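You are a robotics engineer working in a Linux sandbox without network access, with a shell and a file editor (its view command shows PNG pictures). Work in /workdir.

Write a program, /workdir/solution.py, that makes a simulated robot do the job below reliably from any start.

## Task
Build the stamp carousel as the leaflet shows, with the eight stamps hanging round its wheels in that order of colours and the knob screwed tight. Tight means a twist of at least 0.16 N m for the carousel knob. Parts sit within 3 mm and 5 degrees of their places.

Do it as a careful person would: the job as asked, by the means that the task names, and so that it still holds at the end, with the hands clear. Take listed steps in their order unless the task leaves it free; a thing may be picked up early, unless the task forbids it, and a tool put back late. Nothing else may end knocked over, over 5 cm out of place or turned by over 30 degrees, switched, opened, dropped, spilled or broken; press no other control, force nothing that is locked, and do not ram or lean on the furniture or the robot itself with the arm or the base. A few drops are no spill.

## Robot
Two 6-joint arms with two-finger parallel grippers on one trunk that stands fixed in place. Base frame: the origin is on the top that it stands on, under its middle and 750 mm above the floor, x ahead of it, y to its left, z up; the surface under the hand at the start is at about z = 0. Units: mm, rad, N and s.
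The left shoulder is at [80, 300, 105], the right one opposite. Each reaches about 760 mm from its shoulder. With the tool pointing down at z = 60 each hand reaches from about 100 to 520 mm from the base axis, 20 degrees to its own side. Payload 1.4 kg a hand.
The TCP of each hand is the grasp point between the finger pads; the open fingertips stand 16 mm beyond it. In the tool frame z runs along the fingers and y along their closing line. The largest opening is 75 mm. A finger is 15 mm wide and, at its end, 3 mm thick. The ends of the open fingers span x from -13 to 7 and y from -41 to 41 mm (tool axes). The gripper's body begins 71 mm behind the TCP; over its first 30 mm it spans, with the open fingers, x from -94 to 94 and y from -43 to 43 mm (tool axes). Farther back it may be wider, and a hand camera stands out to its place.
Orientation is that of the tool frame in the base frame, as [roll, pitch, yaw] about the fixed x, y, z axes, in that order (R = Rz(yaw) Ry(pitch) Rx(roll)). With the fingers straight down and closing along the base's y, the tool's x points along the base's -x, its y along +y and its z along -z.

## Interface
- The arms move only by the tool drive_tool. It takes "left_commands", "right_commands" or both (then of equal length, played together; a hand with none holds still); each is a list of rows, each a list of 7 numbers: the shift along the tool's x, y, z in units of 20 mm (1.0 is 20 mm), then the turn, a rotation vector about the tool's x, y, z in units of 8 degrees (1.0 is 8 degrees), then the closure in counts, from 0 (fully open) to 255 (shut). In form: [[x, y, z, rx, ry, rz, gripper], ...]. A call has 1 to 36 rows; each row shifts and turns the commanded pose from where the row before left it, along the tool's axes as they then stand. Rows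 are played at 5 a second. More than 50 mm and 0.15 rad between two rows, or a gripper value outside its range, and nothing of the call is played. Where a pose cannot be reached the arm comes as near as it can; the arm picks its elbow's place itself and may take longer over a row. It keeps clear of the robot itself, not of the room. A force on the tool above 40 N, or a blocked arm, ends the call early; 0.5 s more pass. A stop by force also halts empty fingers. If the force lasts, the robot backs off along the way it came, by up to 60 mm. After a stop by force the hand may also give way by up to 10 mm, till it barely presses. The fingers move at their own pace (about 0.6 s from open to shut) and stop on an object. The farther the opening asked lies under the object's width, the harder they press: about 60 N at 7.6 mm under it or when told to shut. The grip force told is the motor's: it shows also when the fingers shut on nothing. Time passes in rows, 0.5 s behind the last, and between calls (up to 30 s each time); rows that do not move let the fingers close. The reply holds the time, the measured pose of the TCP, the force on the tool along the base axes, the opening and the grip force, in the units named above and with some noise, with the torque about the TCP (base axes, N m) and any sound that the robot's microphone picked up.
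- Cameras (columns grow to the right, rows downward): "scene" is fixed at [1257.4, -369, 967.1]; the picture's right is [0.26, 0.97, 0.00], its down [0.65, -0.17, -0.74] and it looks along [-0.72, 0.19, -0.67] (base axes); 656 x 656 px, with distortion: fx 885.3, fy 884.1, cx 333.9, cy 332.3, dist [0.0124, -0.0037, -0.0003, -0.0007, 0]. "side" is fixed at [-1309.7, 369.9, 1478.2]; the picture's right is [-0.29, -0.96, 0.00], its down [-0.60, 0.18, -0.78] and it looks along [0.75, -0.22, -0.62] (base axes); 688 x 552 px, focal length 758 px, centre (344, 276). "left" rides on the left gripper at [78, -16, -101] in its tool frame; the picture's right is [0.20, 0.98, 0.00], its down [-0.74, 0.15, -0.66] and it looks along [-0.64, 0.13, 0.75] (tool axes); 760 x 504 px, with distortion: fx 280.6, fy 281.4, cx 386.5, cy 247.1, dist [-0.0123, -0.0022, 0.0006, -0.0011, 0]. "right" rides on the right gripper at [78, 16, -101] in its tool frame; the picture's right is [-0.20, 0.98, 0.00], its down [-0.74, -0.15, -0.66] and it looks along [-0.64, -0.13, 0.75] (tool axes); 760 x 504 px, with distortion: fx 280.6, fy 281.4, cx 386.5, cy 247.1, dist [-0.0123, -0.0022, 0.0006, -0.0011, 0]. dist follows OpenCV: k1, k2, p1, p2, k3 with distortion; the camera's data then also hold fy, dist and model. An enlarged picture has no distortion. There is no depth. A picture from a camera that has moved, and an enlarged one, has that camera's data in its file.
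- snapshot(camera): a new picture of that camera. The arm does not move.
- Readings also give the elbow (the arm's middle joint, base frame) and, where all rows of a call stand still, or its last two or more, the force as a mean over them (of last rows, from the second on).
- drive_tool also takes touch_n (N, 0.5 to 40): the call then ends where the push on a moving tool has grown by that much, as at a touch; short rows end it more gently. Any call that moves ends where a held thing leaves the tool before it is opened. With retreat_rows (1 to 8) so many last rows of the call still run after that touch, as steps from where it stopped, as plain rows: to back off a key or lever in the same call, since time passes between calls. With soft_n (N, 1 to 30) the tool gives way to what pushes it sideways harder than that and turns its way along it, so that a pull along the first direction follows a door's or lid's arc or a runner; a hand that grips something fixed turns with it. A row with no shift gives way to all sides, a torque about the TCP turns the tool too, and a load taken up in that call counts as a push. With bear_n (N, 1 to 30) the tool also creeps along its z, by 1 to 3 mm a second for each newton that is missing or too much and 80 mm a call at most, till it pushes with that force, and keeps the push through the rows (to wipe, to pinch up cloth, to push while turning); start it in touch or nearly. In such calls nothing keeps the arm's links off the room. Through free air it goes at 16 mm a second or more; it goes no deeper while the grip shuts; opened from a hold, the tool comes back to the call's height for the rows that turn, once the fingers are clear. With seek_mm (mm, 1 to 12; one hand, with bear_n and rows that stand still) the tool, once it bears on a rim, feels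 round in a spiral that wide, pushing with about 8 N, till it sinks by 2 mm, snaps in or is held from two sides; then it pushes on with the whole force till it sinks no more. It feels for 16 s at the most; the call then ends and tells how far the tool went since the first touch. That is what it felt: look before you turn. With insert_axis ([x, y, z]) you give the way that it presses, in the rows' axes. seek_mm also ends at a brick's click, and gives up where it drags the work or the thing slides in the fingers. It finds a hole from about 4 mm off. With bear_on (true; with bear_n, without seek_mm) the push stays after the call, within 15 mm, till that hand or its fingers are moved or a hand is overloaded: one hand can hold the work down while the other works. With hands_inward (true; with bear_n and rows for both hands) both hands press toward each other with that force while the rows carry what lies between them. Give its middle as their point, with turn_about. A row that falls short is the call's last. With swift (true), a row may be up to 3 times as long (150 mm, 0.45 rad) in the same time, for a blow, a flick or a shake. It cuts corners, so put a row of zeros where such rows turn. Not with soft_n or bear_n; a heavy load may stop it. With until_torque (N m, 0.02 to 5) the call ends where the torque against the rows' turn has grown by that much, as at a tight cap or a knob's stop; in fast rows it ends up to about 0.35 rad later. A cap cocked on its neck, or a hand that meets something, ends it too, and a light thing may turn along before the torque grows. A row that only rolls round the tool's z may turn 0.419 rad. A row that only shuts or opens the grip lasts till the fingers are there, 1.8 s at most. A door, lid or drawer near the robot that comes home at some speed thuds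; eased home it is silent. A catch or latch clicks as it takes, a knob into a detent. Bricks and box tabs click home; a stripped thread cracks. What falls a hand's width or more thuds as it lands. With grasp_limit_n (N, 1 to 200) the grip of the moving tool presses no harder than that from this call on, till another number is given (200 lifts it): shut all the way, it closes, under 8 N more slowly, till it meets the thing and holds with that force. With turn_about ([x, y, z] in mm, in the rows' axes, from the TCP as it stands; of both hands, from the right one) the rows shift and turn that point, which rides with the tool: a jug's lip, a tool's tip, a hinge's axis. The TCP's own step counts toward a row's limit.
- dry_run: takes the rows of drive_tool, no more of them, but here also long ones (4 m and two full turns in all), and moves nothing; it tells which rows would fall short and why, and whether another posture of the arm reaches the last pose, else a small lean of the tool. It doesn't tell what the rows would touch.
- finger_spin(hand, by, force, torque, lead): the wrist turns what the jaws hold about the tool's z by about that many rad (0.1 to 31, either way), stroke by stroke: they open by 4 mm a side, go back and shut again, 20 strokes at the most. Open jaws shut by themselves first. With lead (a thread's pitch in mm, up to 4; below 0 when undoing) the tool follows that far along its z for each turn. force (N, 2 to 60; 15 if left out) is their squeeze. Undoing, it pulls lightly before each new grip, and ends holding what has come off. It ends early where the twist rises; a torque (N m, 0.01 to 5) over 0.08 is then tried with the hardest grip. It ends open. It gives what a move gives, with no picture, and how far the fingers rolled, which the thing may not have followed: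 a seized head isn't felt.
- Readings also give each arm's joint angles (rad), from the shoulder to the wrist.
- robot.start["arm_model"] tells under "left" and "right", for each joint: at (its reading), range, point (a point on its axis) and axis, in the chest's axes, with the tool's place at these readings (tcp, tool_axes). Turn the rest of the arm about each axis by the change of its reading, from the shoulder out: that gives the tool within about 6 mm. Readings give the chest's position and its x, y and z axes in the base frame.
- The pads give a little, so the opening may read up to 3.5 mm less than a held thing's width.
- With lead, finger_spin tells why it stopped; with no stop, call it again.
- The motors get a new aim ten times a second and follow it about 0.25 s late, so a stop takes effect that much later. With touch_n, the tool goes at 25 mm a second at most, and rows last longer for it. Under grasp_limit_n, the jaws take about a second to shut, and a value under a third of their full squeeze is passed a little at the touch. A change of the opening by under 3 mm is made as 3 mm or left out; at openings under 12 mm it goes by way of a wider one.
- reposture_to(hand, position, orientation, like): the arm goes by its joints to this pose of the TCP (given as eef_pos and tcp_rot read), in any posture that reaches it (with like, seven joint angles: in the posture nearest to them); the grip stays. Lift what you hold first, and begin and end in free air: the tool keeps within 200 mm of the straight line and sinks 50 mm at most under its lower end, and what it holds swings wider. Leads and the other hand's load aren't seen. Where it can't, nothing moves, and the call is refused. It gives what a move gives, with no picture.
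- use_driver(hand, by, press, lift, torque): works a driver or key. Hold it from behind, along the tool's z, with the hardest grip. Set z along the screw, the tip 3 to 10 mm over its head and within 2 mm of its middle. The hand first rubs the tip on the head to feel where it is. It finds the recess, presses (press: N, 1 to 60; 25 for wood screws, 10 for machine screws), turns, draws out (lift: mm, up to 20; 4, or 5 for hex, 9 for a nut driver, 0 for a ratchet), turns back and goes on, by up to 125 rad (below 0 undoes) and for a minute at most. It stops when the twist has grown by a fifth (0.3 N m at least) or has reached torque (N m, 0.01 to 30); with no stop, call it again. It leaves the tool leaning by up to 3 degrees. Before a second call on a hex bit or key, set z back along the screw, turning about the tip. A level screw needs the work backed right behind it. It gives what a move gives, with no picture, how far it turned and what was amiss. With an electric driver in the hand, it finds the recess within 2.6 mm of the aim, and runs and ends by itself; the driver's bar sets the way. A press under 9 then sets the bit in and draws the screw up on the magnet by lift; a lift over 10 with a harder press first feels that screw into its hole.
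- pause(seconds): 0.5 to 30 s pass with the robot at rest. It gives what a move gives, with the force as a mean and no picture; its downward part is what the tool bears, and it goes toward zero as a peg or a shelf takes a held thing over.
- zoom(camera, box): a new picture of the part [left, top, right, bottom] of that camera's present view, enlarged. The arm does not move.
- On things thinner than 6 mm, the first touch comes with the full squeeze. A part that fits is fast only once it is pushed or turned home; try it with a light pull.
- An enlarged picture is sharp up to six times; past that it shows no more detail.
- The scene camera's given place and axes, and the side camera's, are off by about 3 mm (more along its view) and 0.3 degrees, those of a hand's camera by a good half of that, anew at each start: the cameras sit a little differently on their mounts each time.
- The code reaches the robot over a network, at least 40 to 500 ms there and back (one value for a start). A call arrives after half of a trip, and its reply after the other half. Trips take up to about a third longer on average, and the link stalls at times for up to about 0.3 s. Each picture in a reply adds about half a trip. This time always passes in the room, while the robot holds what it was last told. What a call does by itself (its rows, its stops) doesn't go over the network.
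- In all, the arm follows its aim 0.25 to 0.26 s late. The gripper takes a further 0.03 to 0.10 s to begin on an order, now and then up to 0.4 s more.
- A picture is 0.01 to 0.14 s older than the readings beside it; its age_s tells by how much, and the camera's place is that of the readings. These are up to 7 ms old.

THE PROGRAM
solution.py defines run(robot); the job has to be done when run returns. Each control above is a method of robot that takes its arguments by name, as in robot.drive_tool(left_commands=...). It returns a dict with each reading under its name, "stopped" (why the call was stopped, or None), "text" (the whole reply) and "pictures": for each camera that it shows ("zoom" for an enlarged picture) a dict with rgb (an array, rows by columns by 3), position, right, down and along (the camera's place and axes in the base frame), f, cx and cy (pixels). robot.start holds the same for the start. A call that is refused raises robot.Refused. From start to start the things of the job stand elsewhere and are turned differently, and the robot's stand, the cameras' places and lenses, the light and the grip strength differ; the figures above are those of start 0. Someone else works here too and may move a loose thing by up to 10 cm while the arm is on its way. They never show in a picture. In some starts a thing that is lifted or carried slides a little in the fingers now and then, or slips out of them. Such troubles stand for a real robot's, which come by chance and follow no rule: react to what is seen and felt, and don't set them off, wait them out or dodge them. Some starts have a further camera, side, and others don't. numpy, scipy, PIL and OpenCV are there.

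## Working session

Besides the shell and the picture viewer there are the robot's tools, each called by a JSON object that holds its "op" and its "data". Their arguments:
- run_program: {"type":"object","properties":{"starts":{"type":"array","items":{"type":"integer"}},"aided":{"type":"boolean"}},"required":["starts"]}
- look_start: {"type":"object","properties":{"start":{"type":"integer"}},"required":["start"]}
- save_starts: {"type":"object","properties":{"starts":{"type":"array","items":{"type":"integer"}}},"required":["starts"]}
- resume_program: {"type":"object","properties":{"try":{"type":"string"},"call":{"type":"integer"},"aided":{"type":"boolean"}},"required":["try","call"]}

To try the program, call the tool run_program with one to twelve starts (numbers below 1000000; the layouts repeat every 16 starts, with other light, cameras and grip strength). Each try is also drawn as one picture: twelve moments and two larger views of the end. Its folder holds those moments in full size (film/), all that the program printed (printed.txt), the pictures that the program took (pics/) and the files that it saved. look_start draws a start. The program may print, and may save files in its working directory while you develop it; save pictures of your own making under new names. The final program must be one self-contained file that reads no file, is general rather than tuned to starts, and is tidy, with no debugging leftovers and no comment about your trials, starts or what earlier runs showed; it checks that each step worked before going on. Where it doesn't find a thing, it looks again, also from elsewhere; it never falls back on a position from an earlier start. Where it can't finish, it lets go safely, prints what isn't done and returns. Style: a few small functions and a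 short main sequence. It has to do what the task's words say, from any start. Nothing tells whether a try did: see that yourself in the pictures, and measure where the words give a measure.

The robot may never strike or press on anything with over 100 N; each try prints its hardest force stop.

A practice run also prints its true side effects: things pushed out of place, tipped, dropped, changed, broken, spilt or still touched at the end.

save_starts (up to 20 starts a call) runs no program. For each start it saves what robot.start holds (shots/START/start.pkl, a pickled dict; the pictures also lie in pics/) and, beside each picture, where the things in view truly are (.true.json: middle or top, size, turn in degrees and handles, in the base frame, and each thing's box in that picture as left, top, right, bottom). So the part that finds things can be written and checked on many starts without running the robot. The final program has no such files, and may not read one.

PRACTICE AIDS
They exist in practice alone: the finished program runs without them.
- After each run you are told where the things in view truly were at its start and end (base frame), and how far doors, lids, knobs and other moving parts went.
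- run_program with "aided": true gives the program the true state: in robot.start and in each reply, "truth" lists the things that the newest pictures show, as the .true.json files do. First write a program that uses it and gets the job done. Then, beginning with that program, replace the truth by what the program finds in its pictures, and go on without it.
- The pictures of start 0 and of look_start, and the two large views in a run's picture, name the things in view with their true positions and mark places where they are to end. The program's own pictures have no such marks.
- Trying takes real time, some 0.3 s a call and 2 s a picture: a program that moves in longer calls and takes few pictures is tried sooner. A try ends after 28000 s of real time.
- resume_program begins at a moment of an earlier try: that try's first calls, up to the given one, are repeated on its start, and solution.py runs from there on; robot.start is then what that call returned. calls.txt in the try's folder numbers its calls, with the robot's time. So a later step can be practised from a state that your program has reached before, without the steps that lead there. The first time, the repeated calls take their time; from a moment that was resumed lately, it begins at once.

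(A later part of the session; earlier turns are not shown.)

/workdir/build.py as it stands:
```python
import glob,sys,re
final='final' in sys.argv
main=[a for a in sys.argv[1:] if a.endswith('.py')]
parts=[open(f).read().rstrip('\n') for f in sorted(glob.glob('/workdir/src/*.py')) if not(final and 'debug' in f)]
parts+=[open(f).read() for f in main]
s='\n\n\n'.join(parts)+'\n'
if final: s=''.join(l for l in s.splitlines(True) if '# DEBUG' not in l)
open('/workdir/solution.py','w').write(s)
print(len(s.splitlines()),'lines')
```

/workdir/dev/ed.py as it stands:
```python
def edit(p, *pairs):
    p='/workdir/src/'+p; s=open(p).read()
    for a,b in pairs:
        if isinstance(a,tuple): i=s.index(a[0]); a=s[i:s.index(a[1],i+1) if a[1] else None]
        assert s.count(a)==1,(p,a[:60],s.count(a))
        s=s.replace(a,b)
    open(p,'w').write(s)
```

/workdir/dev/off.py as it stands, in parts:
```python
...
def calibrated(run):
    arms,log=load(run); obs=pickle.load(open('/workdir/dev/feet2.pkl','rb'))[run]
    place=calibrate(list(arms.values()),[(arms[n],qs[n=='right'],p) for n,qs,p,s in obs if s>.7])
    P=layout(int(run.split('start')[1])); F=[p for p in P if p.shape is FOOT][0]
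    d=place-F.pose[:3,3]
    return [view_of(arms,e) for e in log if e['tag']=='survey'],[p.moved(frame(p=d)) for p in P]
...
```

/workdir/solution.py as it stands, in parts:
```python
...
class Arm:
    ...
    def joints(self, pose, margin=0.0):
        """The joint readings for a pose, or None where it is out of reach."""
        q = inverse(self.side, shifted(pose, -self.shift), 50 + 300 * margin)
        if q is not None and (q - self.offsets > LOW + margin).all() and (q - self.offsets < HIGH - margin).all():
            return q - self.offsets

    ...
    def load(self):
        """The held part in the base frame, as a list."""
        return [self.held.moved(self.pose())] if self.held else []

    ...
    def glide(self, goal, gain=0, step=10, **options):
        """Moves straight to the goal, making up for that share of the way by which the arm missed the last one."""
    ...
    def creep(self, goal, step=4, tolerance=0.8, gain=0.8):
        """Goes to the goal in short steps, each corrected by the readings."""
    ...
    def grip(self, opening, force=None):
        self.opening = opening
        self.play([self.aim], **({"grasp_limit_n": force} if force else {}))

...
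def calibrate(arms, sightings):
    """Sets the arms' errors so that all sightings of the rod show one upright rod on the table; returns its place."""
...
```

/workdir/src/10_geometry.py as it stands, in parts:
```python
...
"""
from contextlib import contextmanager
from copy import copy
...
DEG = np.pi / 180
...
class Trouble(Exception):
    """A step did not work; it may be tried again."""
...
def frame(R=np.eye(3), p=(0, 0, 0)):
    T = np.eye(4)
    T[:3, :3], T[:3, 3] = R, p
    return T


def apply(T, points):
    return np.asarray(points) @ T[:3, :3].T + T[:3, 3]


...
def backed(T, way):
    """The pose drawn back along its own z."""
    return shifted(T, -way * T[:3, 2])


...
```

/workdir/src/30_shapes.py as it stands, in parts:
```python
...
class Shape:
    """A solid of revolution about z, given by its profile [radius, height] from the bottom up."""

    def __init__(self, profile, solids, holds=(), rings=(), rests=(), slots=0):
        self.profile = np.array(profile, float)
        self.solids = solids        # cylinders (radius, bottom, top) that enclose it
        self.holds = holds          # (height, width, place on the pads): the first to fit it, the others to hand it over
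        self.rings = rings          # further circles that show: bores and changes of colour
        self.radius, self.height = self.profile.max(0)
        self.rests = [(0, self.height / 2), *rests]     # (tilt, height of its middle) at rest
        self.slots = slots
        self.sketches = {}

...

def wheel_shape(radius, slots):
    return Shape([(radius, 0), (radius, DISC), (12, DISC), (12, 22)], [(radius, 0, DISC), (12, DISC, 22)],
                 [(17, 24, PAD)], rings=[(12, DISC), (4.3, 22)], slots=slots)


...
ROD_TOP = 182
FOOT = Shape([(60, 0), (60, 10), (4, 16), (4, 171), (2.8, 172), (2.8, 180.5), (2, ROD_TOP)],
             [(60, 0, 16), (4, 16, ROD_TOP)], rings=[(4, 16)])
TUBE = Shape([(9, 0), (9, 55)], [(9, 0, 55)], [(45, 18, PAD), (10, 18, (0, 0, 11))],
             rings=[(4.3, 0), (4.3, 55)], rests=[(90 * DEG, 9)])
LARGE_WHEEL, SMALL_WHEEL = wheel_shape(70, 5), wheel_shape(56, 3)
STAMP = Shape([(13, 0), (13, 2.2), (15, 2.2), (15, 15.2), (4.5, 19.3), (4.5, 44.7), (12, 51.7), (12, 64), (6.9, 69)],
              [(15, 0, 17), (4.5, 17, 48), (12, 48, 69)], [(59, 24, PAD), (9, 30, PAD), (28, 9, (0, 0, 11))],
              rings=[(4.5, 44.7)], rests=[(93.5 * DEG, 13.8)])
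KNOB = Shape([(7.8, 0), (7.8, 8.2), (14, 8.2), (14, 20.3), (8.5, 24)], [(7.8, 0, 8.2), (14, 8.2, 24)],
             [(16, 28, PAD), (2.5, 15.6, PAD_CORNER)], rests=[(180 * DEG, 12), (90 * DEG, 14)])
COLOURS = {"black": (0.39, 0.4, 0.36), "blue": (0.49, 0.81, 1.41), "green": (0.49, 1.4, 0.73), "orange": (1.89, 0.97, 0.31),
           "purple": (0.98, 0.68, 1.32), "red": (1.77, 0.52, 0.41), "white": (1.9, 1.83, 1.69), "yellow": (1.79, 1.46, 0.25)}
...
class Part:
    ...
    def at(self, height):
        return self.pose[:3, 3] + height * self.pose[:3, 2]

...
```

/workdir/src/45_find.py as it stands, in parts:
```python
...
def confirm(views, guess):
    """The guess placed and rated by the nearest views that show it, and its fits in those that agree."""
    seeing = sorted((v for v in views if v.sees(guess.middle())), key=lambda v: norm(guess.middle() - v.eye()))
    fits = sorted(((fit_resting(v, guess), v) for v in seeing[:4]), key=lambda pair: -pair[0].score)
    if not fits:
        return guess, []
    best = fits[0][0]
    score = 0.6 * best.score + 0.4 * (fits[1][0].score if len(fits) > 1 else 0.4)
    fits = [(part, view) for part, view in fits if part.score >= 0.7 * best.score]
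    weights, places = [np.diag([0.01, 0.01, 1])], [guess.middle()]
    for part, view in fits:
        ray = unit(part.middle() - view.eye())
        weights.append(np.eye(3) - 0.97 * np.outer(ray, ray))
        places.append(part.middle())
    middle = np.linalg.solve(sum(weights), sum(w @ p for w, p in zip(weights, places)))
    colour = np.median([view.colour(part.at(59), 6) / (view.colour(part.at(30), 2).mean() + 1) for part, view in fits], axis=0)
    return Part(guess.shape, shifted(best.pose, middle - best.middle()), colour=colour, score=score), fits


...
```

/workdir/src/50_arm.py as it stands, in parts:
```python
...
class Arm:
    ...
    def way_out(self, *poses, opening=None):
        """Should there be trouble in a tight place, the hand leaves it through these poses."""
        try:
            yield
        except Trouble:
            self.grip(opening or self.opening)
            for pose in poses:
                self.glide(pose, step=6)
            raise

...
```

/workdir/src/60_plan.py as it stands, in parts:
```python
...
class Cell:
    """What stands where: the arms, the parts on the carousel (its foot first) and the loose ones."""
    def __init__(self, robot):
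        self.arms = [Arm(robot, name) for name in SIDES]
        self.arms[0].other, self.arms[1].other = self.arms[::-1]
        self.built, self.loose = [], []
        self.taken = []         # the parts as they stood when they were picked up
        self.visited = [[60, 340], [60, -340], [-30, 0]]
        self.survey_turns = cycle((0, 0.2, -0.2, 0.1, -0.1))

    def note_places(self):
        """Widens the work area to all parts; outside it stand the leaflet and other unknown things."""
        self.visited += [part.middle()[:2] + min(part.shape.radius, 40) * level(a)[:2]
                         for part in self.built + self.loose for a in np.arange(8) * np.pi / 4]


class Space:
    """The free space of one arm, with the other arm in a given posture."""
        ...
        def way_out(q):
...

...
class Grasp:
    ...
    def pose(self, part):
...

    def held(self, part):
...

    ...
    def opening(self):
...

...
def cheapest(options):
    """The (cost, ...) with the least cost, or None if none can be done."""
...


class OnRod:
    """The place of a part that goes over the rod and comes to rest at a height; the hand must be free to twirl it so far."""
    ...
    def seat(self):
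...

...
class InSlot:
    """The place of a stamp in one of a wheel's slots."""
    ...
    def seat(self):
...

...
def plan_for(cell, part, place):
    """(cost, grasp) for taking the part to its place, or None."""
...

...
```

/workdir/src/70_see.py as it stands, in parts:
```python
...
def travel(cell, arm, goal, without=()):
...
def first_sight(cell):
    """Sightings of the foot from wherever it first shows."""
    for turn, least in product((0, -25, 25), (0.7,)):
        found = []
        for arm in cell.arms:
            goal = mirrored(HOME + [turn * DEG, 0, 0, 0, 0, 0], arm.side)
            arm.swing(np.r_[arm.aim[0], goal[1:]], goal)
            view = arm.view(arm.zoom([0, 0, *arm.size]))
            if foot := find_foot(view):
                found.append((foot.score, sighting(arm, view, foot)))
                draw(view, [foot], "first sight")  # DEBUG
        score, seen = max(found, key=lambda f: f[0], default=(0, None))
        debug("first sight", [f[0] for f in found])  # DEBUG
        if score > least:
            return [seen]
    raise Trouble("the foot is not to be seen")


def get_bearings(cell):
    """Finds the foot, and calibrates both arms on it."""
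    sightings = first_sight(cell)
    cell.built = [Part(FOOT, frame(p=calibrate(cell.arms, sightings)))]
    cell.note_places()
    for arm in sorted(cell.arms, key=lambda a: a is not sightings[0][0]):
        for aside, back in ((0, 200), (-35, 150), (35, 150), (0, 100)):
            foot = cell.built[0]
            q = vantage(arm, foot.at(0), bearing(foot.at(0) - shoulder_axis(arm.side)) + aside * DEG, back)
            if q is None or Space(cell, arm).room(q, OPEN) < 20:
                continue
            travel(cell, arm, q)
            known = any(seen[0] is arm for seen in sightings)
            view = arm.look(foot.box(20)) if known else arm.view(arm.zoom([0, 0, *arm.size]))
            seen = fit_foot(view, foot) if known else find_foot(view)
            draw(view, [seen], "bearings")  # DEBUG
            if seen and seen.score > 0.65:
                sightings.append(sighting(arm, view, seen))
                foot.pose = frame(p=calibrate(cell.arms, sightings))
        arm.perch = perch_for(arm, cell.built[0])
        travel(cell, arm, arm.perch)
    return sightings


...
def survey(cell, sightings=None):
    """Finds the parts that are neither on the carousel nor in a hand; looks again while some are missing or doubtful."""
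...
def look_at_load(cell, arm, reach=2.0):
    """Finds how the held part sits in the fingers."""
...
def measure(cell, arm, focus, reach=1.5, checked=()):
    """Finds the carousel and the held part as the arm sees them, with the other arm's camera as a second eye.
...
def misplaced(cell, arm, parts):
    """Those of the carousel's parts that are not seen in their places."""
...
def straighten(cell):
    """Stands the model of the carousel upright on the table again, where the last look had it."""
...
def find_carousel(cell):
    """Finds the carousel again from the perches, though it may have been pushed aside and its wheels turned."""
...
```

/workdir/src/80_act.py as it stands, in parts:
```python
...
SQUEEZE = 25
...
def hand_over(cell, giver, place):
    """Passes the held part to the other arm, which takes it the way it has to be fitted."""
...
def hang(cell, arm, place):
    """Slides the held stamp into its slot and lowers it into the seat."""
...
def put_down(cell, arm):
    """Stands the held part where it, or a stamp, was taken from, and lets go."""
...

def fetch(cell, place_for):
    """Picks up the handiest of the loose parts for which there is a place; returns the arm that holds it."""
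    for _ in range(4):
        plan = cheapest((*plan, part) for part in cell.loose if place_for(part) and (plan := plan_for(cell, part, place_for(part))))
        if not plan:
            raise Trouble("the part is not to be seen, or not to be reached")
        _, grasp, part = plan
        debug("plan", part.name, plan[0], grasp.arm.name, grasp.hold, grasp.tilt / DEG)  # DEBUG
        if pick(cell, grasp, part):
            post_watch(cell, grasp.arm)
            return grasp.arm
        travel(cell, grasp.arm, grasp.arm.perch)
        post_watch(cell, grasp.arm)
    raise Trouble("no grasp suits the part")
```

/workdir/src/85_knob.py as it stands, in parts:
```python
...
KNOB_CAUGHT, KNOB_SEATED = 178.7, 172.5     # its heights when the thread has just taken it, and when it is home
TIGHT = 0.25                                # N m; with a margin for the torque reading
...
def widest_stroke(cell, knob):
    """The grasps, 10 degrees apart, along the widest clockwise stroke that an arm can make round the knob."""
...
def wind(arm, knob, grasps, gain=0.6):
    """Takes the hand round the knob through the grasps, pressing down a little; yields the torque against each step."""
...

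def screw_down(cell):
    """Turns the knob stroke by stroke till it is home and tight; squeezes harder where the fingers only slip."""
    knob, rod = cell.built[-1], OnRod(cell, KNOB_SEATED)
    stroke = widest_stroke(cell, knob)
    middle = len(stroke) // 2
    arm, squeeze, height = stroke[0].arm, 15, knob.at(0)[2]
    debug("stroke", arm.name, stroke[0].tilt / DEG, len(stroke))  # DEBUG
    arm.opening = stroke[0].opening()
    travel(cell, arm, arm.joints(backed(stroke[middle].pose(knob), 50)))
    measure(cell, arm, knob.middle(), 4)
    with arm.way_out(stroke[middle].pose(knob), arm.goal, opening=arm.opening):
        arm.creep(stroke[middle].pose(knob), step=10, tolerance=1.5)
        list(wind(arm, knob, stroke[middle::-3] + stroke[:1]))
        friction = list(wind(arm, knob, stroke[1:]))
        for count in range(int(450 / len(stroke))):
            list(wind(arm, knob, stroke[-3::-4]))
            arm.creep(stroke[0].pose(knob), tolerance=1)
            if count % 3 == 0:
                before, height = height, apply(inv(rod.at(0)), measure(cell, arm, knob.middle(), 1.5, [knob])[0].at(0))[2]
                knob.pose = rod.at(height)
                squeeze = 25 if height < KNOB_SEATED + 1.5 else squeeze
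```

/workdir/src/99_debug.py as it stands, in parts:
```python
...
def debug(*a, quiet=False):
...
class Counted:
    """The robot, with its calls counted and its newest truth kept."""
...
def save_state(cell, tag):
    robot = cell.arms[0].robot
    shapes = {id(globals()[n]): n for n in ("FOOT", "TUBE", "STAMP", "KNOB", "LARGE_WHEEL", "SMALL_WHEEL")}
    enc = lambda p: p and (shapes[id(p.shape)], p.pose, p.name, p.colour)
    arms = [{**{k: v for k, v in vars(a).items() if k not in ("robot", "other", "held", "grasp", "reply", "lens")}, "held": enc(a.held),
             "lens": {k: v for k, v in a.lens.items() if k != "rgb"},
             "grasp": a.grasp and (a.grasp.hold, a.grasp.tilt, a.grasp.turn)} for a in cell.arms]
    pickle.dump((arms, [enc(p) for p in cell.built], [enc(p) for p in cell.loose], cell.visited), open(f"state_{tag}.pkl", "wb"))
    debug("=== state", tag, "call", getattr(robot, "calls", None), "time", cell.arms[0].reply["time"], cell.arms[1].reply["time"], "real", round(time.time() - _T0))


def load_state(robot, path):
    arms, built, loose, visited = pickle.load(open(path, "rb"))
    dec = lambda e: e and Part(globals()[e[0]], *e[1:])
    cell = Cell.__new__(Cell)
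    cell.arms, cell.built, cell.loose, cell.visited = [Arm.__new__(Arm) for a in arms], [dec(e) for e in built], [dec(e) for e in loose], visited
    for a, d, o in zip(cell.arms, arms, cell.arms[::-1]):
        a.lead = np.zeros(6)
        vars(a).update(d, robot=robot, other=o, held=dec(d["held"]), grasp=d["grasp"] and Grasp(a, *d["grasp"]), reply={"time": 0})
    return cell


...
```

```bash
cd /workdir && cat > /tmp/e1.py <<'EOF'
import sys; sys.path.insert(0,'/workdir/dev')
from ed import edit
edit('30_shapes.py',
 ("def __init__(self, profile, solids, holds=(), rings=(), rests=(), slots=0):\n        self.profile = np.array(profile, float)",
  "def __init__(self, name, profile, solids, holds=(), rings=(), rests=(), slots=0):\n        self.name, self.profile = name, np.array(profile, float)"),
 ("def wheel_shape(radius, slots):\n    return Shape([", "def wheel_shape(name, radius, slots):\n    return Shape(name, ["),
 ("FOOT = Shape([", 'FOOT = Shape("foot", ['),
 ("TUBE = Shape([", 'TUBE = Shape("tube", ['),
 ("wheel_shape(70, 5), wheel_shape(56, 3)", 'wheel_shape("large wheel", 70, 5), wheel_shape("small wheel", 56, 3)'),
 ("STAMP = Shape([", 'STAMP = Shape("stamp", ['),
 ("KNOB = Shape([", 'KNOB = Shape("knob", ['),
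)
edit('45_find.py', ("middle - best.middle()), colour=colour, score=score), fits", "middle - best.middle()), guess.shape.name, colour, score), fits"))
edit('70_see.py', ("cell.built = [Part(FOOT, frame(p=calibrate(cell.arms, sightings)))]", "cell.built = [Part(FOOT, frame(p=calibrate(cell.arms, sightings)), FOOT.name)]"),
 ("    for turn, least in product((0, -25, 25), (0.7,)):\n", "    for turn in (0, -25, 25):\n"), ("if score > least:\n            return [seen]", "if score > 0.7:\n            return [seen]"))
edit('60_plan.py', ("        self.survey_turns = cycle((0, 0.2, -0.2, 0.1, -0.1))\n", '''        self.survey_turns = cycle((0, 0.2, -0.2, 0.1, -0.1))
        self.slots = {}         # for each stamp's colour, where it is to hang

    def fitted(self, name):
        return [part for part in self.built if part.name == name]

    def holder(self):
        return next((arm for arm in self.arms if arm.held), None)
'''))
edit('80_act.py', (("def fetch(cell, place_for):", "        _, grasp, part = plan"), '''def fetch(cell, places):
    """Picks up the handiest of the loose parts that have a place under their name; returns the arm that holds it."""
    for _ in range(4):
        wanted = [part for part in cell.loose if part.name in places]
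        plan = cheapest((*plan, part) for part in wanted if (plan := plan_for(cell, part, places[part.name])))
        if not plan:
            raise Trouble(f"{', '.join(places)}: not to be {'reached' if wanted else 'seen'}")
'''))
edit('85_knob.py', (("def screw_down(cell):", None), '''def knob_height(cell, arm, knob):
    """Looks how far down the rod the knob has got."""
    rod = OnRod(cell, 0)
    height = apply(inv(rod.seat()), measure(cell, arm, knob.middle(), 1.5, [knob])[0].at(0))[2]
    knob.pose = rod.at(height)
    return height


def turn_home(cell, stroke, knob):
    """Makes strokes till two in a row meet the twist that is asked for; squeezes harder where the fingers only slip."""
    arm, squeeze, tight, heights = stroke[0].arm, SQUEEZE, 0, []
    friction = list(wind(arm, knob, stroke[1:]))
    for count in range(500 // len(stroke)):
        list(wind(arm, knob, stroke[-3::-4]))
        arm.creep(stroke[0].pose(knob), tolerance=1)
        if count % 3 == 0 or tight:
            heights.append(knob_height(cell, arm, knob))
            debug("knob height", count, heights[-1], squeeze, tight)  # DEBUG
            if tight and heights[-1] > KNOB_SEATED + 2.5:
                raise Trouble("the knob is stiff before it is home")
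            if tight == 2:
                return
            if len(heights) > 2 and heights[-1] > heights[-3] - 0.5:
                squeeze = min(squeeze + 10, 55)
        arm.grip(0, squeeze)
        twists = (torque - idle for torque, idle in zip(wind(arm, knob, stroke[1:]), friction))
        twists = (debug("     twist", t) or t for t in twists)  # DEBUG
        tight = tight + 1 if any(t >= TIGHT for t in twists) else 0
        arm.grip(stroke[0].opening())
    raise Trouble("the knob does not get tight")


def screw_down(cell):
    """Brings the open fingers round the knob, turns it home and takes the hand away."""
    knob, = cell.fitted(KNOB.name)
    stroke = widest_stroke(cell, knob)
    arm, middle = stroke[0].arm, len(stroke) // 2
    debug("stroke", arm.name, stroke[0].tilt / DEG, len(stroke))  # DEBUG
    arm.opening = stroke[0].opening()
    travel(cell, arm, arm.joints(backed(stroke[middle].pose(knob), 50)))
    measure(cell, arm, knob.middle(), 4)
    exits = stroke[middle].pose(knob), arm.goal
    with arm.way_out(*exits, opening=arm.opening):
        arm.creep(stroke[middle].pose(knob), step=10, tolerance=1.5)
        list(wind(arm, knob, stroke[middle::-3] + stroke[:1]))
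        turn_home(cell, stroke, knob)
    list(wind(arm, knob, stroke[:middle:2] + [stroke[middle]]))
    arm.glide(backed(arm.goal, 50))
    travel(cell, arm, arm.perch)
    straighten(cell)
'''))
edit('99_debug.py', ("dec = lambda e: e and Part(globals()[e[0]], *e[1:])", "dec = lambda e: e and Part(globals()[e[0]], e[1], e[2] or globals()[e[0]].name, e[3])"),
 ("arms, built, loose, visited = pickle.load(open(path, \"rb\"))", "arms, built, loose, visited, *more = pickle.load(open(path, \"rb\"))"),
 ("[enc(p) for p in cell.loose], cell.visited), open", "[enc(p) for p in cell.loose], cell.visited, [enc(p) for p in cell.taken], {n: (s.wheel.name, s.slot) for n, s in cell.slots.items()}), open"),
 ("    for a, d, o in zip(cell.arms, arms, cell.arms[::-1]):\n", """    cell.taken, cell.survey_turns = [dec(e) for e in more[0]] if more else [], cycle((0.2, -0.2, 0.1, -0.1, 0))
    cell.slots = {n: InSlot(cell, cell.fitted(w)[0], k) for n, (w, k) in more[1].items()} if more else {}
    for a, d, o in zip(cell.arms, arms, cell.arms[::-1]):
"""))
EOF
python3 /tmp/e1.py
cat > src/90_main.py <<'EOF'
# ---------------------------------------------------------------- the job

# The leaflet's two tiers: the height at which the tube stands, the wheel, and its stamps counter-clockwise from above.
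TIERS = ((18, LARGE_WHEEL, ("red", "blue", "green", "yellow", "black")), (95, SMALL_WHEEL, ("orange", "white", "purple")))


def slots_for(cell, wheel, names):
    """Gives the stamps, in their order, the slots in which they are easiest to hang."""
    slots = [InSlot(cell, wheel, k) for k in range(len(names))]

    def cost(stamp, slot):
        crowded = copy(cell)
        crowded.built = cell.built + [Part(STAMP, other.seat()) for other in slots if other is not slot]
        return (plan_for(crowded, stamp, InSlot(crowded, wheel, slot.slot)) or [1000])[0]

    return min((dict(zip(names, slots[k:] + slots[:k])) for k in range(len(names))),
               key=lambda given: sum(cost(p, given[p.name]) for p in cell.loose if p.name in given))


def fit_part(cell, places, put):
    """Brings one part to the place under its name, and sees that it stays there."""
    arm = cell.holder() or fetch(cell, places)
    place = places[arm.held.name]
    if arm.grasp.hold != arm.held.shape.holds[0]:
        arm = hand_over(cell, arm, place)
    part = put(cell, arm, place)
    cell.built.append(part)
    arm.glide(backed(arm.goal, 55))
    doubtful = misplaced(cell, arm, [part])
    travel(cell, arm, arm.perch)
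    if doubtful and misplaced(cell, arm, [part]):
        raise Trouble(f"{part.name}: not to be seen in its place")
    straighten(cell)
    save_state(cell, f"{len(cell.built):02d}")  # DEBUG


def build(cell):
    """Takes those of the leaflet's steps that are still to be done."""
    for tier, (base, wheel, names) in enumerate(TIERS):
        if len(cell.fitted(TUBE.name)) == tier:
            fit_part(cell, {TUBE.name: OnRod(cell, base)}, thread)
        if not cell.fitted(wheel.name):
            fit_part(cell, {wheel.name: OnRod(cell, base + TUBE.height)}, thread)
        if names[0] not in cell.slots:
            cell.slots |= slots_for(cell, *cell.fitted(wheel.name), names)
        while empty := {name: cell.slots[name] for name in names if not cell.fitted(name)}:
            fit_part(cell, empty, hang)
    if not cell.fitted(KNOB.name):
        fit_part(cell, {KNOB.name: OnRod(cell, KNOB_CAUGHT, twirl=18 * DEG)}, catch_thread)
    screw_down(cell)


def withdraw(cell):
    """Takes the arms back to their perches."""
    for arm in sorted(cell.arms, key=lambda arm: -abs(arm.aim - arm.perch).max()):
        if not arm.held:
            arm.grip(max(arm.opening, 40))
        travel(cell, arm, arm.perch)


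def recover(cell, afresh):
    """After trouble: looks again at everything. A held part is kept, unless it has to be taken afresh."""
    withdraw(cell)
    find_carousel(cell)
    if arm := cell.holder():
        if look_at_load(cell, arm, 5) > 0.45 and not afresh:
            return
        put_down(cell, arm)
    doubtful = misplaced(cell, cell.arms[1], cell.built[1:])
    cell.built = [part for part in cell.built if part not in doubtful]
    survey(cell)
    for part in doubtful:
        if sum(p.name == part.name for p in cell.built + cell.loose) < (2 if part.shape is TUBE else 1):
            cell.built.append(part)


def persist(cell):
    """Builds the carousel, and tries again after trouble till one step has failed too often."""
    failures = Counter()
    while True:
        try:
            if failures:
                recover(cell, failures[len(cell.built)] % 2 == 0)
            return build(cell)
        except Trouble as trouble:
            print("Trouble:", trouble)
            debug("TROUBLE", trouble, cell.arms[0].robot.calls)  # DEBUG
            save_state(cell, f"trouble{sum(failures.values())}")  # DEBUG
            failures[len(cell.built)] += 1
            if failures[len(cell.built)] > 3:
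                raise


def run(robot):
    robot = Counted(robot)  # DEBUG
    cell = Cell(robot)
    try:
        survey(cell, get_bearings(cell))
        save_state(cell, "01")  # DEBUG
        persist(cell)
        for arm in cell.arms: misplaced(cell, arm, cell.built[1:])  # DEBUG
        print("The carousel is built and its knob is tight.")
    except Trouble as trouble:
        print("Not done:", trouble)
EOF
sed -i 's/^from contextlib import contextmanager/from collections import Counter\nfrom contextlib import contextmanager/' src/10_geometry.py
cat > dev/r_knob.py <<'EOF'
def run(robot):
    robot = Counted(robot, 720)
    cell = load_state(robot, "/workdir/runs/021_start4/state_knob.pkl")
    cell.slots = {n: None for n in COLOURS}
    persist(cell)
    for arm in cell.arms: misplaced(cell, arm, cell.built[1:])
    save_state(cell, "end")
EOF
python3 build.py dev/r_knob.py && python3 -c "import solution" && python3 -m pyflakes solution.py 2>/dev/null | head; cat dev/p2.py; cat dev/p1.py | head -40
```

```text
1931 lines
from p1 import *
for s in map(int,sys.argv[1:]):
    c=mk(s); t=time.time(); out=f"{s}"
    for base, wheel, names in ((18, LARGE_WHEEL, ("red", "blue", "green", "yellow", "black")), (95, SMALL_WHEEL, ("orange", "white", "purple")),(172,KNOB,())):
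        def do(jobs):
            global out
            plan = cheapest((*plan, part, place) for part, place in jobs if (plan := plan_for(c, part, place)))
            if not plan: out+=' NONE'+str([(p.name,p.middle()[:2].round().tolist()) for p,_ in jobs]); plan=(0,None,*jobs[0])
            else: out+=f" {plan[2].name[:3]}{'' if plan[1].hold==plan[2].shape.holds[0] else '*%d'%plan[1].hold[0]}:"+show(plan)
            _,g,p,pl=plan; c.loose.remove(p); p.pose=pl.seat(); c.built.append(p)
        for shape, height in ((TUBE, base), (wheel, base + 55)) if names else ((KNOB,172),):
            do([(p, OnRod(c, height)) for p in c.loose if p.shape is shape])
        if names:
            slots = slots_for(c, c.built[-1], names)
            for _ in names: do([(p, slots[p.name]) for p in c.loose if p.name in slots])
    print(out,round(time.time()-t),flush=True)
from off import *
import off
st=pickle.load(open('../shots/0/start.pkl','rb'))
def mk(s):
    c=Cell(Fake(st)); P=layout(s); c.built=[p for p in P if p.shape is FOOT]; c.loose=[p for p in P if p.shape is not FOOT]; c.note_places()
    for a in c.arms: a.perch=a.q=a.aim=perch_for(a,c.built[0])
    return c
def show(p): return 'NONE' if p is None else f"{p[1].arm.name[0]}{p[1].tilt/DEG:.0f}:{p[1].cost:.0f}+{p[0]-p[1].cost:.0f}"
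if __name__=='__main__':
  for s in range(int(sys.argv[1]),16,2):
    c=mk(s); t=time.time(); out=f"{s} "+str([(a.perch/DEG).round().astype(int).tolist()[:4] for a in c.arms])
    for sh,h in ((TUBE,16),(LARGE_WHEEL,71),(TUBE,93),(SMALL_WHEEL,148),(KNOB,178)):
        pl=OnRod(c,h); opts=[(direct_plan(c,p,pl),p) for p in c.loose if p.shape is sh]
        out+=' | '+' '.join(show(o) for o,p in opts)
        p=min(opts,key=lambda o:o[0][0] if o[0] else 1e9)[1]; c.loose.remove(p); p.pose=pl.seat(); c.built.append(p)
        if sh is SMALL_WHEEL: c.loose=[p for p in c.loose if p.shape is not STAMP]
    print(out,round(time.time()-t),flush=True)
```

{"op": "resume_program", "data": {"try": "021_start4", "call": 720, "aided": true}}

```text
start 4: the program crashed; ended at 903 s after 28 calls; force stops 0; side effects: none; picture: runs/033_start4/film.png
truly, at the start (base frame, mm): carousel foot middle [271.0, 133.0, 91.0], turned -177.0 degrees; spacer tube middle [254.0, 459.0, 28.0], turned 148.0 degrees; large stamp wheel middle [421.0, 320.0, 19.0], turned 7.0 degrees; urgent stamp middle [284.0, -68.0, 43.0], turned -93.0 degrees; shipped stamp middle [186.0, 279.0, 43.0], turned 16.0 degrees; checked stamp middle [215.0, -129.0, 43.0], turned -93.0 degrees; draft stamp middle [265.0, 256.0, 43.0], turned 72.0 degrees; void stamp middle [315.0, 291.0, 43.0], turned 85.0 degrees; spacer tube middle [246.0, -196.0, 36.0], turned -93.0 degrees; small stamp wheel middle [415.0, -69.0, 19.0], turned -6.0 degrees; filed stamp middle [219.0, 331.0, 43.0], turned -101.0 degrees; received stamp middle [219.0, -64.0, 43.0], turned -93.0 degrees; export stamp middle [430.0, -213.0, 43.0], turned -25.0 degrees; carousel knob middle [373.0, -274.0, 12.0], turned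 74.0 degrees; left stamp board middle [315.0, 325.0, 12.0], turned -90.0 degrees; ballpoint pen middle [271.0, -320.0, 4.0], turned -172.0 degrees
truly, at the end (base frame, mm): carousel foot middle [271.0, 133.0, 91.0], turned -177.0 degrees; spacer tube middle [271.0, 134.0, 123.0], turned 85.0 degrees; large stamp wheel middle [271.0, 134.0, 84.0], turned -12.0 degrees; urgent stamp middle [250.0, 182.0, 65.0], turned -100.0 degrees; shipped stamp middle [219.0, 128.0, 65.0], turned -7.0 degrees; checked stamp middle [260.0, 82.0, 65.0], turned -46.0 degrees; draft stamp middle [316.0, 107.0, 65.0], turned 62.0 degrees; void stamp middle [310.0, 169.0, 65.0], turned -4.0 degrees; spacer tube middle [271.0, 133.0, 46.0], turned 25.0 degrees; small stamp wheel middle [270.0, 134.0, 161.0], turned 2.0 degrees; filed stamp middle [302.0, 154.0, 142.0], turned -152.0 degrees; received stamp middle [237.0, 152.0, 142.0], turned -71.0 degrees; export stamp middle [272.0, 95.0, 142.0], turned 36.0 degrees; carousel knob middle [271.0, 133.0, 191.0], turned 145.0 degrees; left stamp board middle [315.0, 325.0, 12.0], turned -90.0 degrees; right stamp board middle [325.0, -135.0, 12.0], turned -93.0 degrees
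Traceback (most recent call last):
  File "solution.py", line 1928, in run
    persist(cell)
    ~~~~~~~^^^^^^
  File "solution.py", line 1822, in persist
    return build(cell)
  File "solution.py", line 1787, in build
    fit_part(cell, {KNOB.name: OnRod(cell, KNOB_CAUGHT, twirl=18 * DEG)}, catch_thread)
    ~~~~~~~~^^^^^^^^^^^^^^^^^^^^^^^^^^^^^^^^^^^^^^^^^^^^^^^^^^^^^^^^^^^^^^^^^^^^^^^^^^^
  File "solution.py", line 1772, in fit_part
    save_state(cell, f"{len(cell.built):02d}")  # DEBUG
    ~~~~~~~~~~^^^^^^^^^^^^^^^^^^^^^^^^^^^^^^^^
  File "solution.py", line 1904, in save_state
    pickle.dump((arms, [enc(p) for p in cell.built], [enc(p) for p in cell.loose], cell.visited, [enc(p) for p in cell.taken], {n: (s.wheel.name, s.slot) for n, s in cell.slots.items()}), open(f"state_{tag}.pkl", "wb"))
                                                                                                                                    ^^^^^^^
AttributeError: 'NoneType' object has no attribute 'wheel'
```

```bash
cd /workdir && sed -i 's/cell.slots = {n: None for n in COLOURS}/cell.slots = {n: InSlot(cell, cell.built[2], 0) for n in COLOURS}/' dev/r_knob.py && python3 build.py dev/r_knob.py && cut -c1-200 runs/033_start4/debug.txt
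```

```text
1931 lines
route right 1 40.76
measure right [0.82 0.81 0.97 0.81] [-1.4 -1.3  0.6  0.1  0.4 -0.1] [0.2] [0.73] [ 0.1 -0.6  2.4  0.2 -0.1  0. ] [ 0.5  1.9 -3.9  0.4  0.9 -0.3]
   truth carousel[271, 133, 91]t0y-177 spacer[271, 134, 123]t0y85 large[271, 134, 84]t0y-12 urgent[250, 182, 65]t0y-100 shipped[219, 128, 65]t1y-7 checked[260, 82, 65]t0y-46 draft[316, 107, 65]t1y62 v
over the thread [-1.88 -2.81 23.54] [0.89 0.17] [-0.2, -1.4, -0.8]
  crept 2 2 [-0.38  0.15  1.86]
  crept 1 6 [ 0.05 -0.27  1.67]
measure right [0.83 0.8  0.95 0.77] [-0.5  0.2 -0.2 -0.   0.   0. ] [-0.31] [-0.4] [ 1.9 -1.1  0.2 -0.  -0.1 -0. ] [-1.4  2.9 -4.1  0.4  0.9  0.1]
   truth carousel[271, 133, 91]t0y-177 spacer[271, 134, 123]t0y85 large[271, 134, 84]t0y-12 urgent[250, 182, 65]t0y-100 shipped[219, 128, 65]t1y-7 checked[260, 82, 65]t0y-46 draft[316, 107, 65]t1y62 v
over the thread [-2.61  1.5   1.89] [0.54 0.32] [0.7, 1.1, 0.2]
  crept 1 3 [ 0.1  -0.04  0.58]
measure right [0.87 0.79 0.94 0.8 ] [-0.8  0.3  0.2 -0.1  0.   0.1] [0.05] [0.11] [-0.2  0.   0.3  0.  -0.1 -0. ] [-1.1  3.  -4.4  0.4  1.   0. ]
   truth carousel[271, 133, 91]t0y-177 spacer[271, 134, 123]t0y85 large[271, 134, 84]t0y-12 urgent[250, 182, 65]t0y-100 shipped[219, 128, 65]t1y-7 checked[260, 82, 65]t0y-46 draft[316, 107, 65]t1y62 v
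over the thread [-0.8   0.17  1.34] [0.71 0.54] [-0.1, 0.7, 0.2]
measure right [0.83 0.8  0.93 0.77] [-0.7  0.4 -0.  -0.1  0.3 -0. ] [0.13] [0.18] [-1.2  0.6 -0.2  0.  -0.1  0. ] [ 0.2  2.2 -4.   0.4  1.1 -0.1]
   truth carousel[271, 133, 91]t0y-177 spacer[271, 134, 123]t0y85 large[271, 134, 84]t0y-12 urgent[250, 182, 65]t0y-100 shipped[219, 128, 65]t1y-7 checked[260, 82, 65]t0y-46 draft[316, 107, 65]t1y62 v
over the thread [ 0.25 -0.29 -3.33] [0.77 0.2 ] [0.6, 0.1, -0.8]
measure right [0.81 0.8  0.   0.  ] [-0.19] [-0.18] [ 1.8 -0.6 -0.1  0.1  0.1 -0. ] [-1.3  2.8 -4.   0.4  1.   0. ]
   truth carousel[271, 133, 91]t0y-177 spacer[271, 134, 123]t0y85 large[271, 134, 84]t0y-12 urgent[250, 182, 65]t0y-100 shipped[219, 128, 65]t1y-7 checked[260, 82, 65]t0y-46 draft[316, 107, 65]t1y62 v
   CHECK knob 0.89 0.92 [ 0.24 -0.38  0.05] [-0.23  0.64  0.  ]
route right 1 56.32
```

{"op": "resume_program", "data": {"try": "021_start4", "call": 720, "aided": true}}

```text
start 4: the program ran to its end; ended at 1425 s after 459 calls; force stops 0; side effects: none; picture: runs/034_start4/film.png
truly, at the start (base frame, mm): carousel foot middle [271.0, 133.0, 91.0], turned -177.0 degrees; spacer tube middle [254.0, 459.0, 28.0], turned 148.0 degrees; large stamp wheel middle [421.0, 320.0, 19.0], turned 7.0 degrees; urgent stamp middle [284.0, -68.0, 43.0], turned -93.0 degrees; shipped stamp middle [186.0, 279.0, 43.0], turned 16.0 degrees; checked stamp middle [215.0, -129.0, 43.0], turned -93.0 degrees; draft stamp middle [265.0, 256.0, 43.0], turned 72.0 degrees; void stamp middle [315.0, 291.0, 43.0], turned 85.0 degrees; spacer tube middle [246.0, -196.0, 36.0], turned -93.0 degrees; small stamp wheel middle [415.0, -69.0, 19.0], turned -6.0 degrees; filed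 stamp middle [219.0, 331.0, 43.0], turned -101.0 degrees; received stamp middle [219.0, -64.0, 43.0], turned -93.0 degrees; export stamp middle [430.0, -213.0, 43.0], turned -25.0 degrees; carousel knob middle [373.0, -274.0, 12.0], turned 74.0 degrees; left stamp board middle [315.0, 325.0, 12.0], turned -90.0 degrees; ballpoint pen middle [271.0, -320.0, 4.0], turned -172.0 degrees
truly, at the end (base frame, mm): carousel foot middle [271.0, 133.0, 91.0], turned -177.0 degrees; spacer tube middle [271.0, 133.0, 123.0], turned 85.0 degrees; large stamp wheel middle [271.0, 134.0, 84.0], turned -12.0 degrees; urgent stamp middle [250.0, 182.0, 65.0], turned -100.0 degrees; shipped stamp middle [219.0, 128.0, 65.0], turned -6.0 degrees; checked stamp middle [259.0, 81.0, 65.0], turned -46.0 degrees; draft stamp middle [316.0, 107.0, 65.0], turned 62.0 degrees; void stamp middle [310.0, 168.0, 65.0], turned -4.0 degrees; spacer tube middle [270.0, 133.0, 46.0], turned 25.0 degrees; small stamp wheel middle [270.0, 134.0, 161.0], turned 2.0 degrees; filed stamp middle [303.0, 153.0, 142.0], turned -159.0 degrees; received stamp middle [237.0, 151.0, 142.0], turned -71.0 degrees; export stamp middle [272.0, 94.0, 142.0], turned 36.0 degrees; carousel knob middle [271.0, 133.0, 185.0], turned 127.0 degrees; left stamp board middle [315.0, 325.0, 12.0], turned -90.0 degrees; right stamp board middle [325.0, -135.0, 12.0], turned -93.0 degrees
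```

```bash
cd /workdir; ls runs/034_start4; cat runs/034_start4/printed.txt; grep "knob height\|stroke\|TROUBLE\|stopped\|SOUND" runs/034_start4/debug.txt | cut -c1-160; grep twist runs/034_start4/debug.txt | awk '{printf "%s ", $2}' | fold -w 200 | tail -6; echo; grep CHECK runs/034_start4/debug.txt | tail -26
```

```text
calls.txt
dbg
debug.txt
film
film.png
pics
printed.txt
solution.py
state_14.pkl
state_end.pkl
stroke left 25.0 13
knob height 0 178.41 25 0
knob height 3 177.31 25 0
knob height 6 176.83 25 0
knob height 9 175.72 25 0
knob height 12 175.05 25 0
knob height 15 173.82 25 0
knob height 18 172.74 25 0
knob height 19 172.4 25 1
knob height 20 172.69 25 2
-0.01 0.03 0.04 0.03 0.0 -0.01 0.05 0.01 -0.02 0.04 -0.01 -0.03 0.02 0.06 0.02 0.03 0.03 0.04 0.03 -0.03 0.03 0.05 0.06 0.01 -0.01 0.02 0.06 0.02 0.01 0.02 0.05 -0.01 0.02 0.06 0.04 0.04 0.01 0.07 0.0
4 0.02 0.01 -0.01 0.03 -0.03 0.0 0.04 0.02 0.0 0.01 0.12 0.04 0.06 -0.02 0.01 0.01 -0.01 0.02 0.03 0.02 0.02 -0.01 0.0 0.0 0.06 -0.01 0.03 0.04 0.0 0.02 0.03 0.01 0.01 0.03 0.03 0.01 0.06 -0.01 0.04 0
.02 0.0 0.02 0.01 0.06 -0.01 0.05 0.05 0.04 0.02 -0.01 -0.04 0.0 0.03 0.03 0.02 0.02 -0.02 -0.02 0.07 0.0 0.05 -0.02 0.0 0.02 -0.02 0.04 0.05 0.02 0.01 0.0 0.05 0.03 0.05 0.01 0.02 0.05 0.02 0.03 0.06
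 0.04 0.04 0.03 0.02 0.08 0.05 0.0 0.03 0.04 -0.01 0.05 0.02 0.03 0.04 0.04 0.05 0.03 0.02 0.02 0.02 0.04 0.01 0.02 0.06 -0.03 -0.04 0.02 0.03 0.06 0.05 -0.03 0.02 0.01 -0.01 0.04 0.06 0.02 -0.01 0.01
 0.05 0.0 0.04 0.03 0.03 0.04 0.01 0.03 -0.01 0.02 0.03 0.02 0.05 0.03 0.06 0.0 0.01 0.0 0.03 -0.01 0.06 0.03 0.0 -0.04 0.07 0.05 0.05 0.0 0.01 0.04 -0.06 0.04 0.06 0.01 0.0 -0.01 0.04 0.05 0.06 0.02 
0.03 0.04 -0.01 0.0 0.06 0.02 0.0 -0.03 0.05 0.02 0.03 -0.02 0.0 0.0 0.01 0.03 0.03 0.08 0.09 0.23 0.33 0.26 
   CHECK tube 0.0 0.75 [ 0.17 -0.77 -1.8 ] [-0.26  0.02  0.  ]
   CHECK large wheel 0.98 0.95 [ 0.84 -0.41 -0.91] [-0.01  0.11  0.05]
   CHECK green 0.95 0.91 [ 0.43 -1.43 -0.46] [0.4  0.19 0.04]
   CHECK blue 0.91 0.87 [ 0.33 -0.51 -0.47] [-0.13  0.03  0.05]
   CHECK yellow 0.0 0.77 [ 1.13 -0.17 -0.81] [0.6  0.12 0.04]
   CHECK red 0.92 0.81 [ 0.35  0.9  -0.63] [ 0.41 -0.53  0.04]
   CHECK black 1.0 0.0 [ 1.4  -0.39 -0.71] [-0.01  0.26  0.05]
   CHECK tube 0.19 0.96 [ 0.53 -0.33 -0.77] [0.04 0.13 0.  ]
   CHECK small wheel 0.9 0.94 [ 0.27 -0.26 -0.37] [-0.03  0.07 -0.12]
   CHECK purple 0.86 0.79 [ 0.33 -1.29 -0.14] [ 0.26 -0.27 -0.13]
   CHECK white 0.94 0.78 [ 0.12 -0.11  0.26] [ 0.05  0.03 -0.12]
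   CHECK orange 0.85 0.89 [ 0.47 -0.3  -0.6 ] [ 0.03  0.89 -0.12]
   CHECK knob 0.92 0.85 [ 0.56 -0.48 -0.29] [-0.22  0.82  0.01]
   CHECK tube 0.75 0.0 [ 0.55  0.64 -1.51] [-0.06  0.37 -0.01]
   CHECK large wheel 0.93 0.97 [ 1.02  1.23 -1.06] [-0.08  0.17 -0.23]
   CHECK green 0.91 0.95 [ 0.35  0.24 -0.5 ] [ 0.36  0.28 -0.22]
   CHECK blue 0.88 0.91 [ 0.42  1.29 -0.53] [-0.14 -0.01 -0.22]
   CHECK yellow 0.86 0.0 [ 1.1   1.33 -0.93] [ 1.2   0.01 -0.21]
   CHECK red 0.75 0.93 [ 0.72  2.62 -0.82] [ 0.34 -0.51 -0.21]
   CHECK black 0.0 1.0 [ 1.8   1.03 -1.08] [ 0.06  0.56 -0.23]
   CHECK tube 0.9 0.19 [ 0.77  1.32 -0.87] [ 0.16  0.23 -0.  ]
   CHECK small wheel 0.95 0.88 [ 0.52  1.46 -0.54] [-0.11  0.11 -0.32]
   CHECK purple 0.81 0.86 [ 0.3   0.32 -0.22] [-0.02 -0.04 -0.32]
   CHECK white 0.78 0.93 [0.38 1.73 0.1 ] [ 0.02  0.07 -0.32]
   CHECK orange 0.93 0.85 [ 0.81  1.3  -0.78] [-0.13  0.96 -0.33]
   CHECK knob 0.9 0.92 [ 0.85  1.22 -0.44] [-0.18  0.93 -0.02]
```

View /workdir/runs/034_start4/film.png

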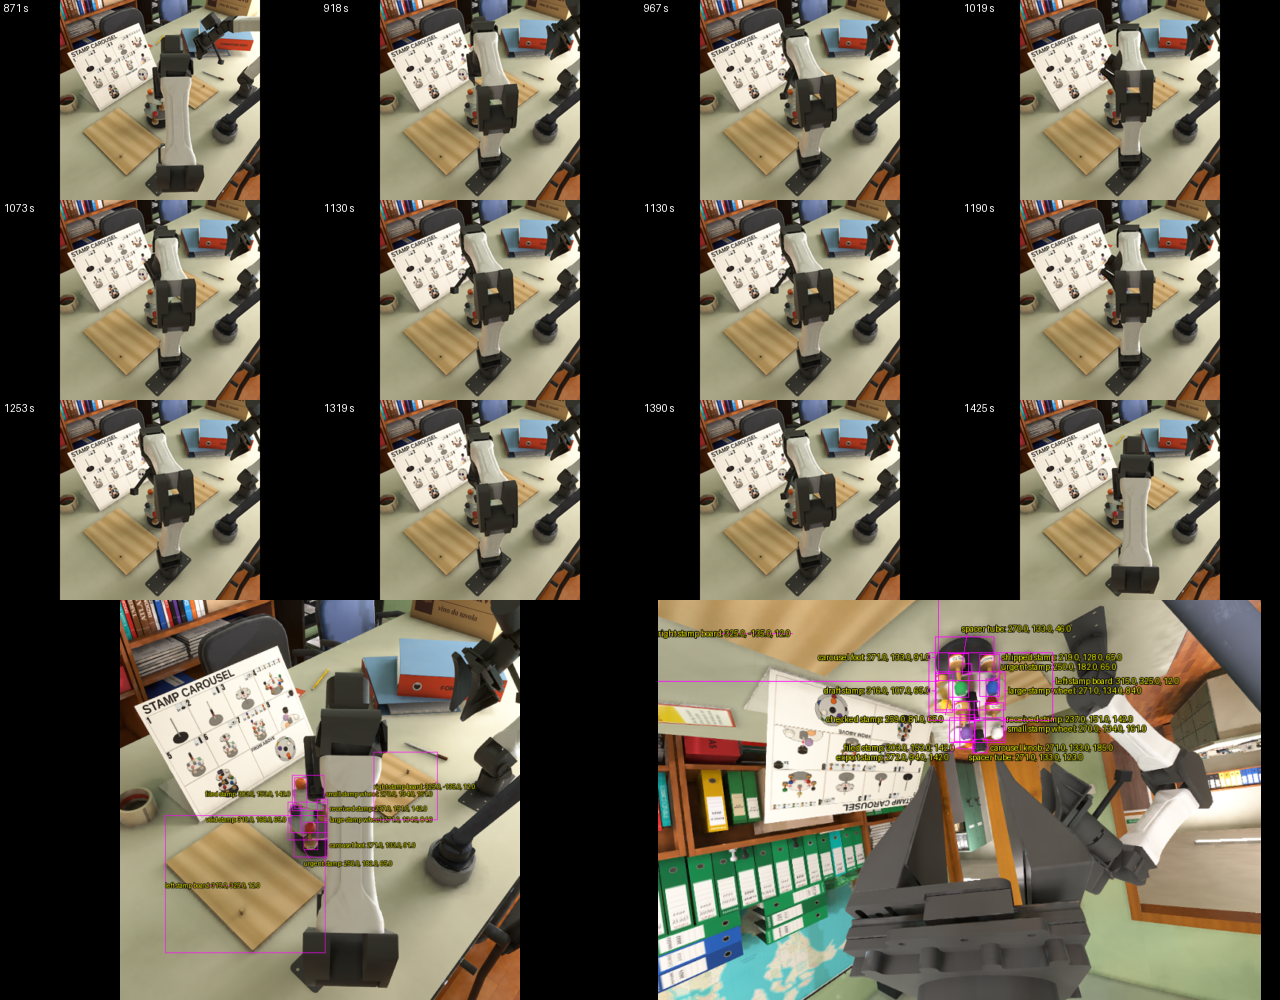

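```bash
cd /workdir && python3 build.py
```

```text
1921 lines
```

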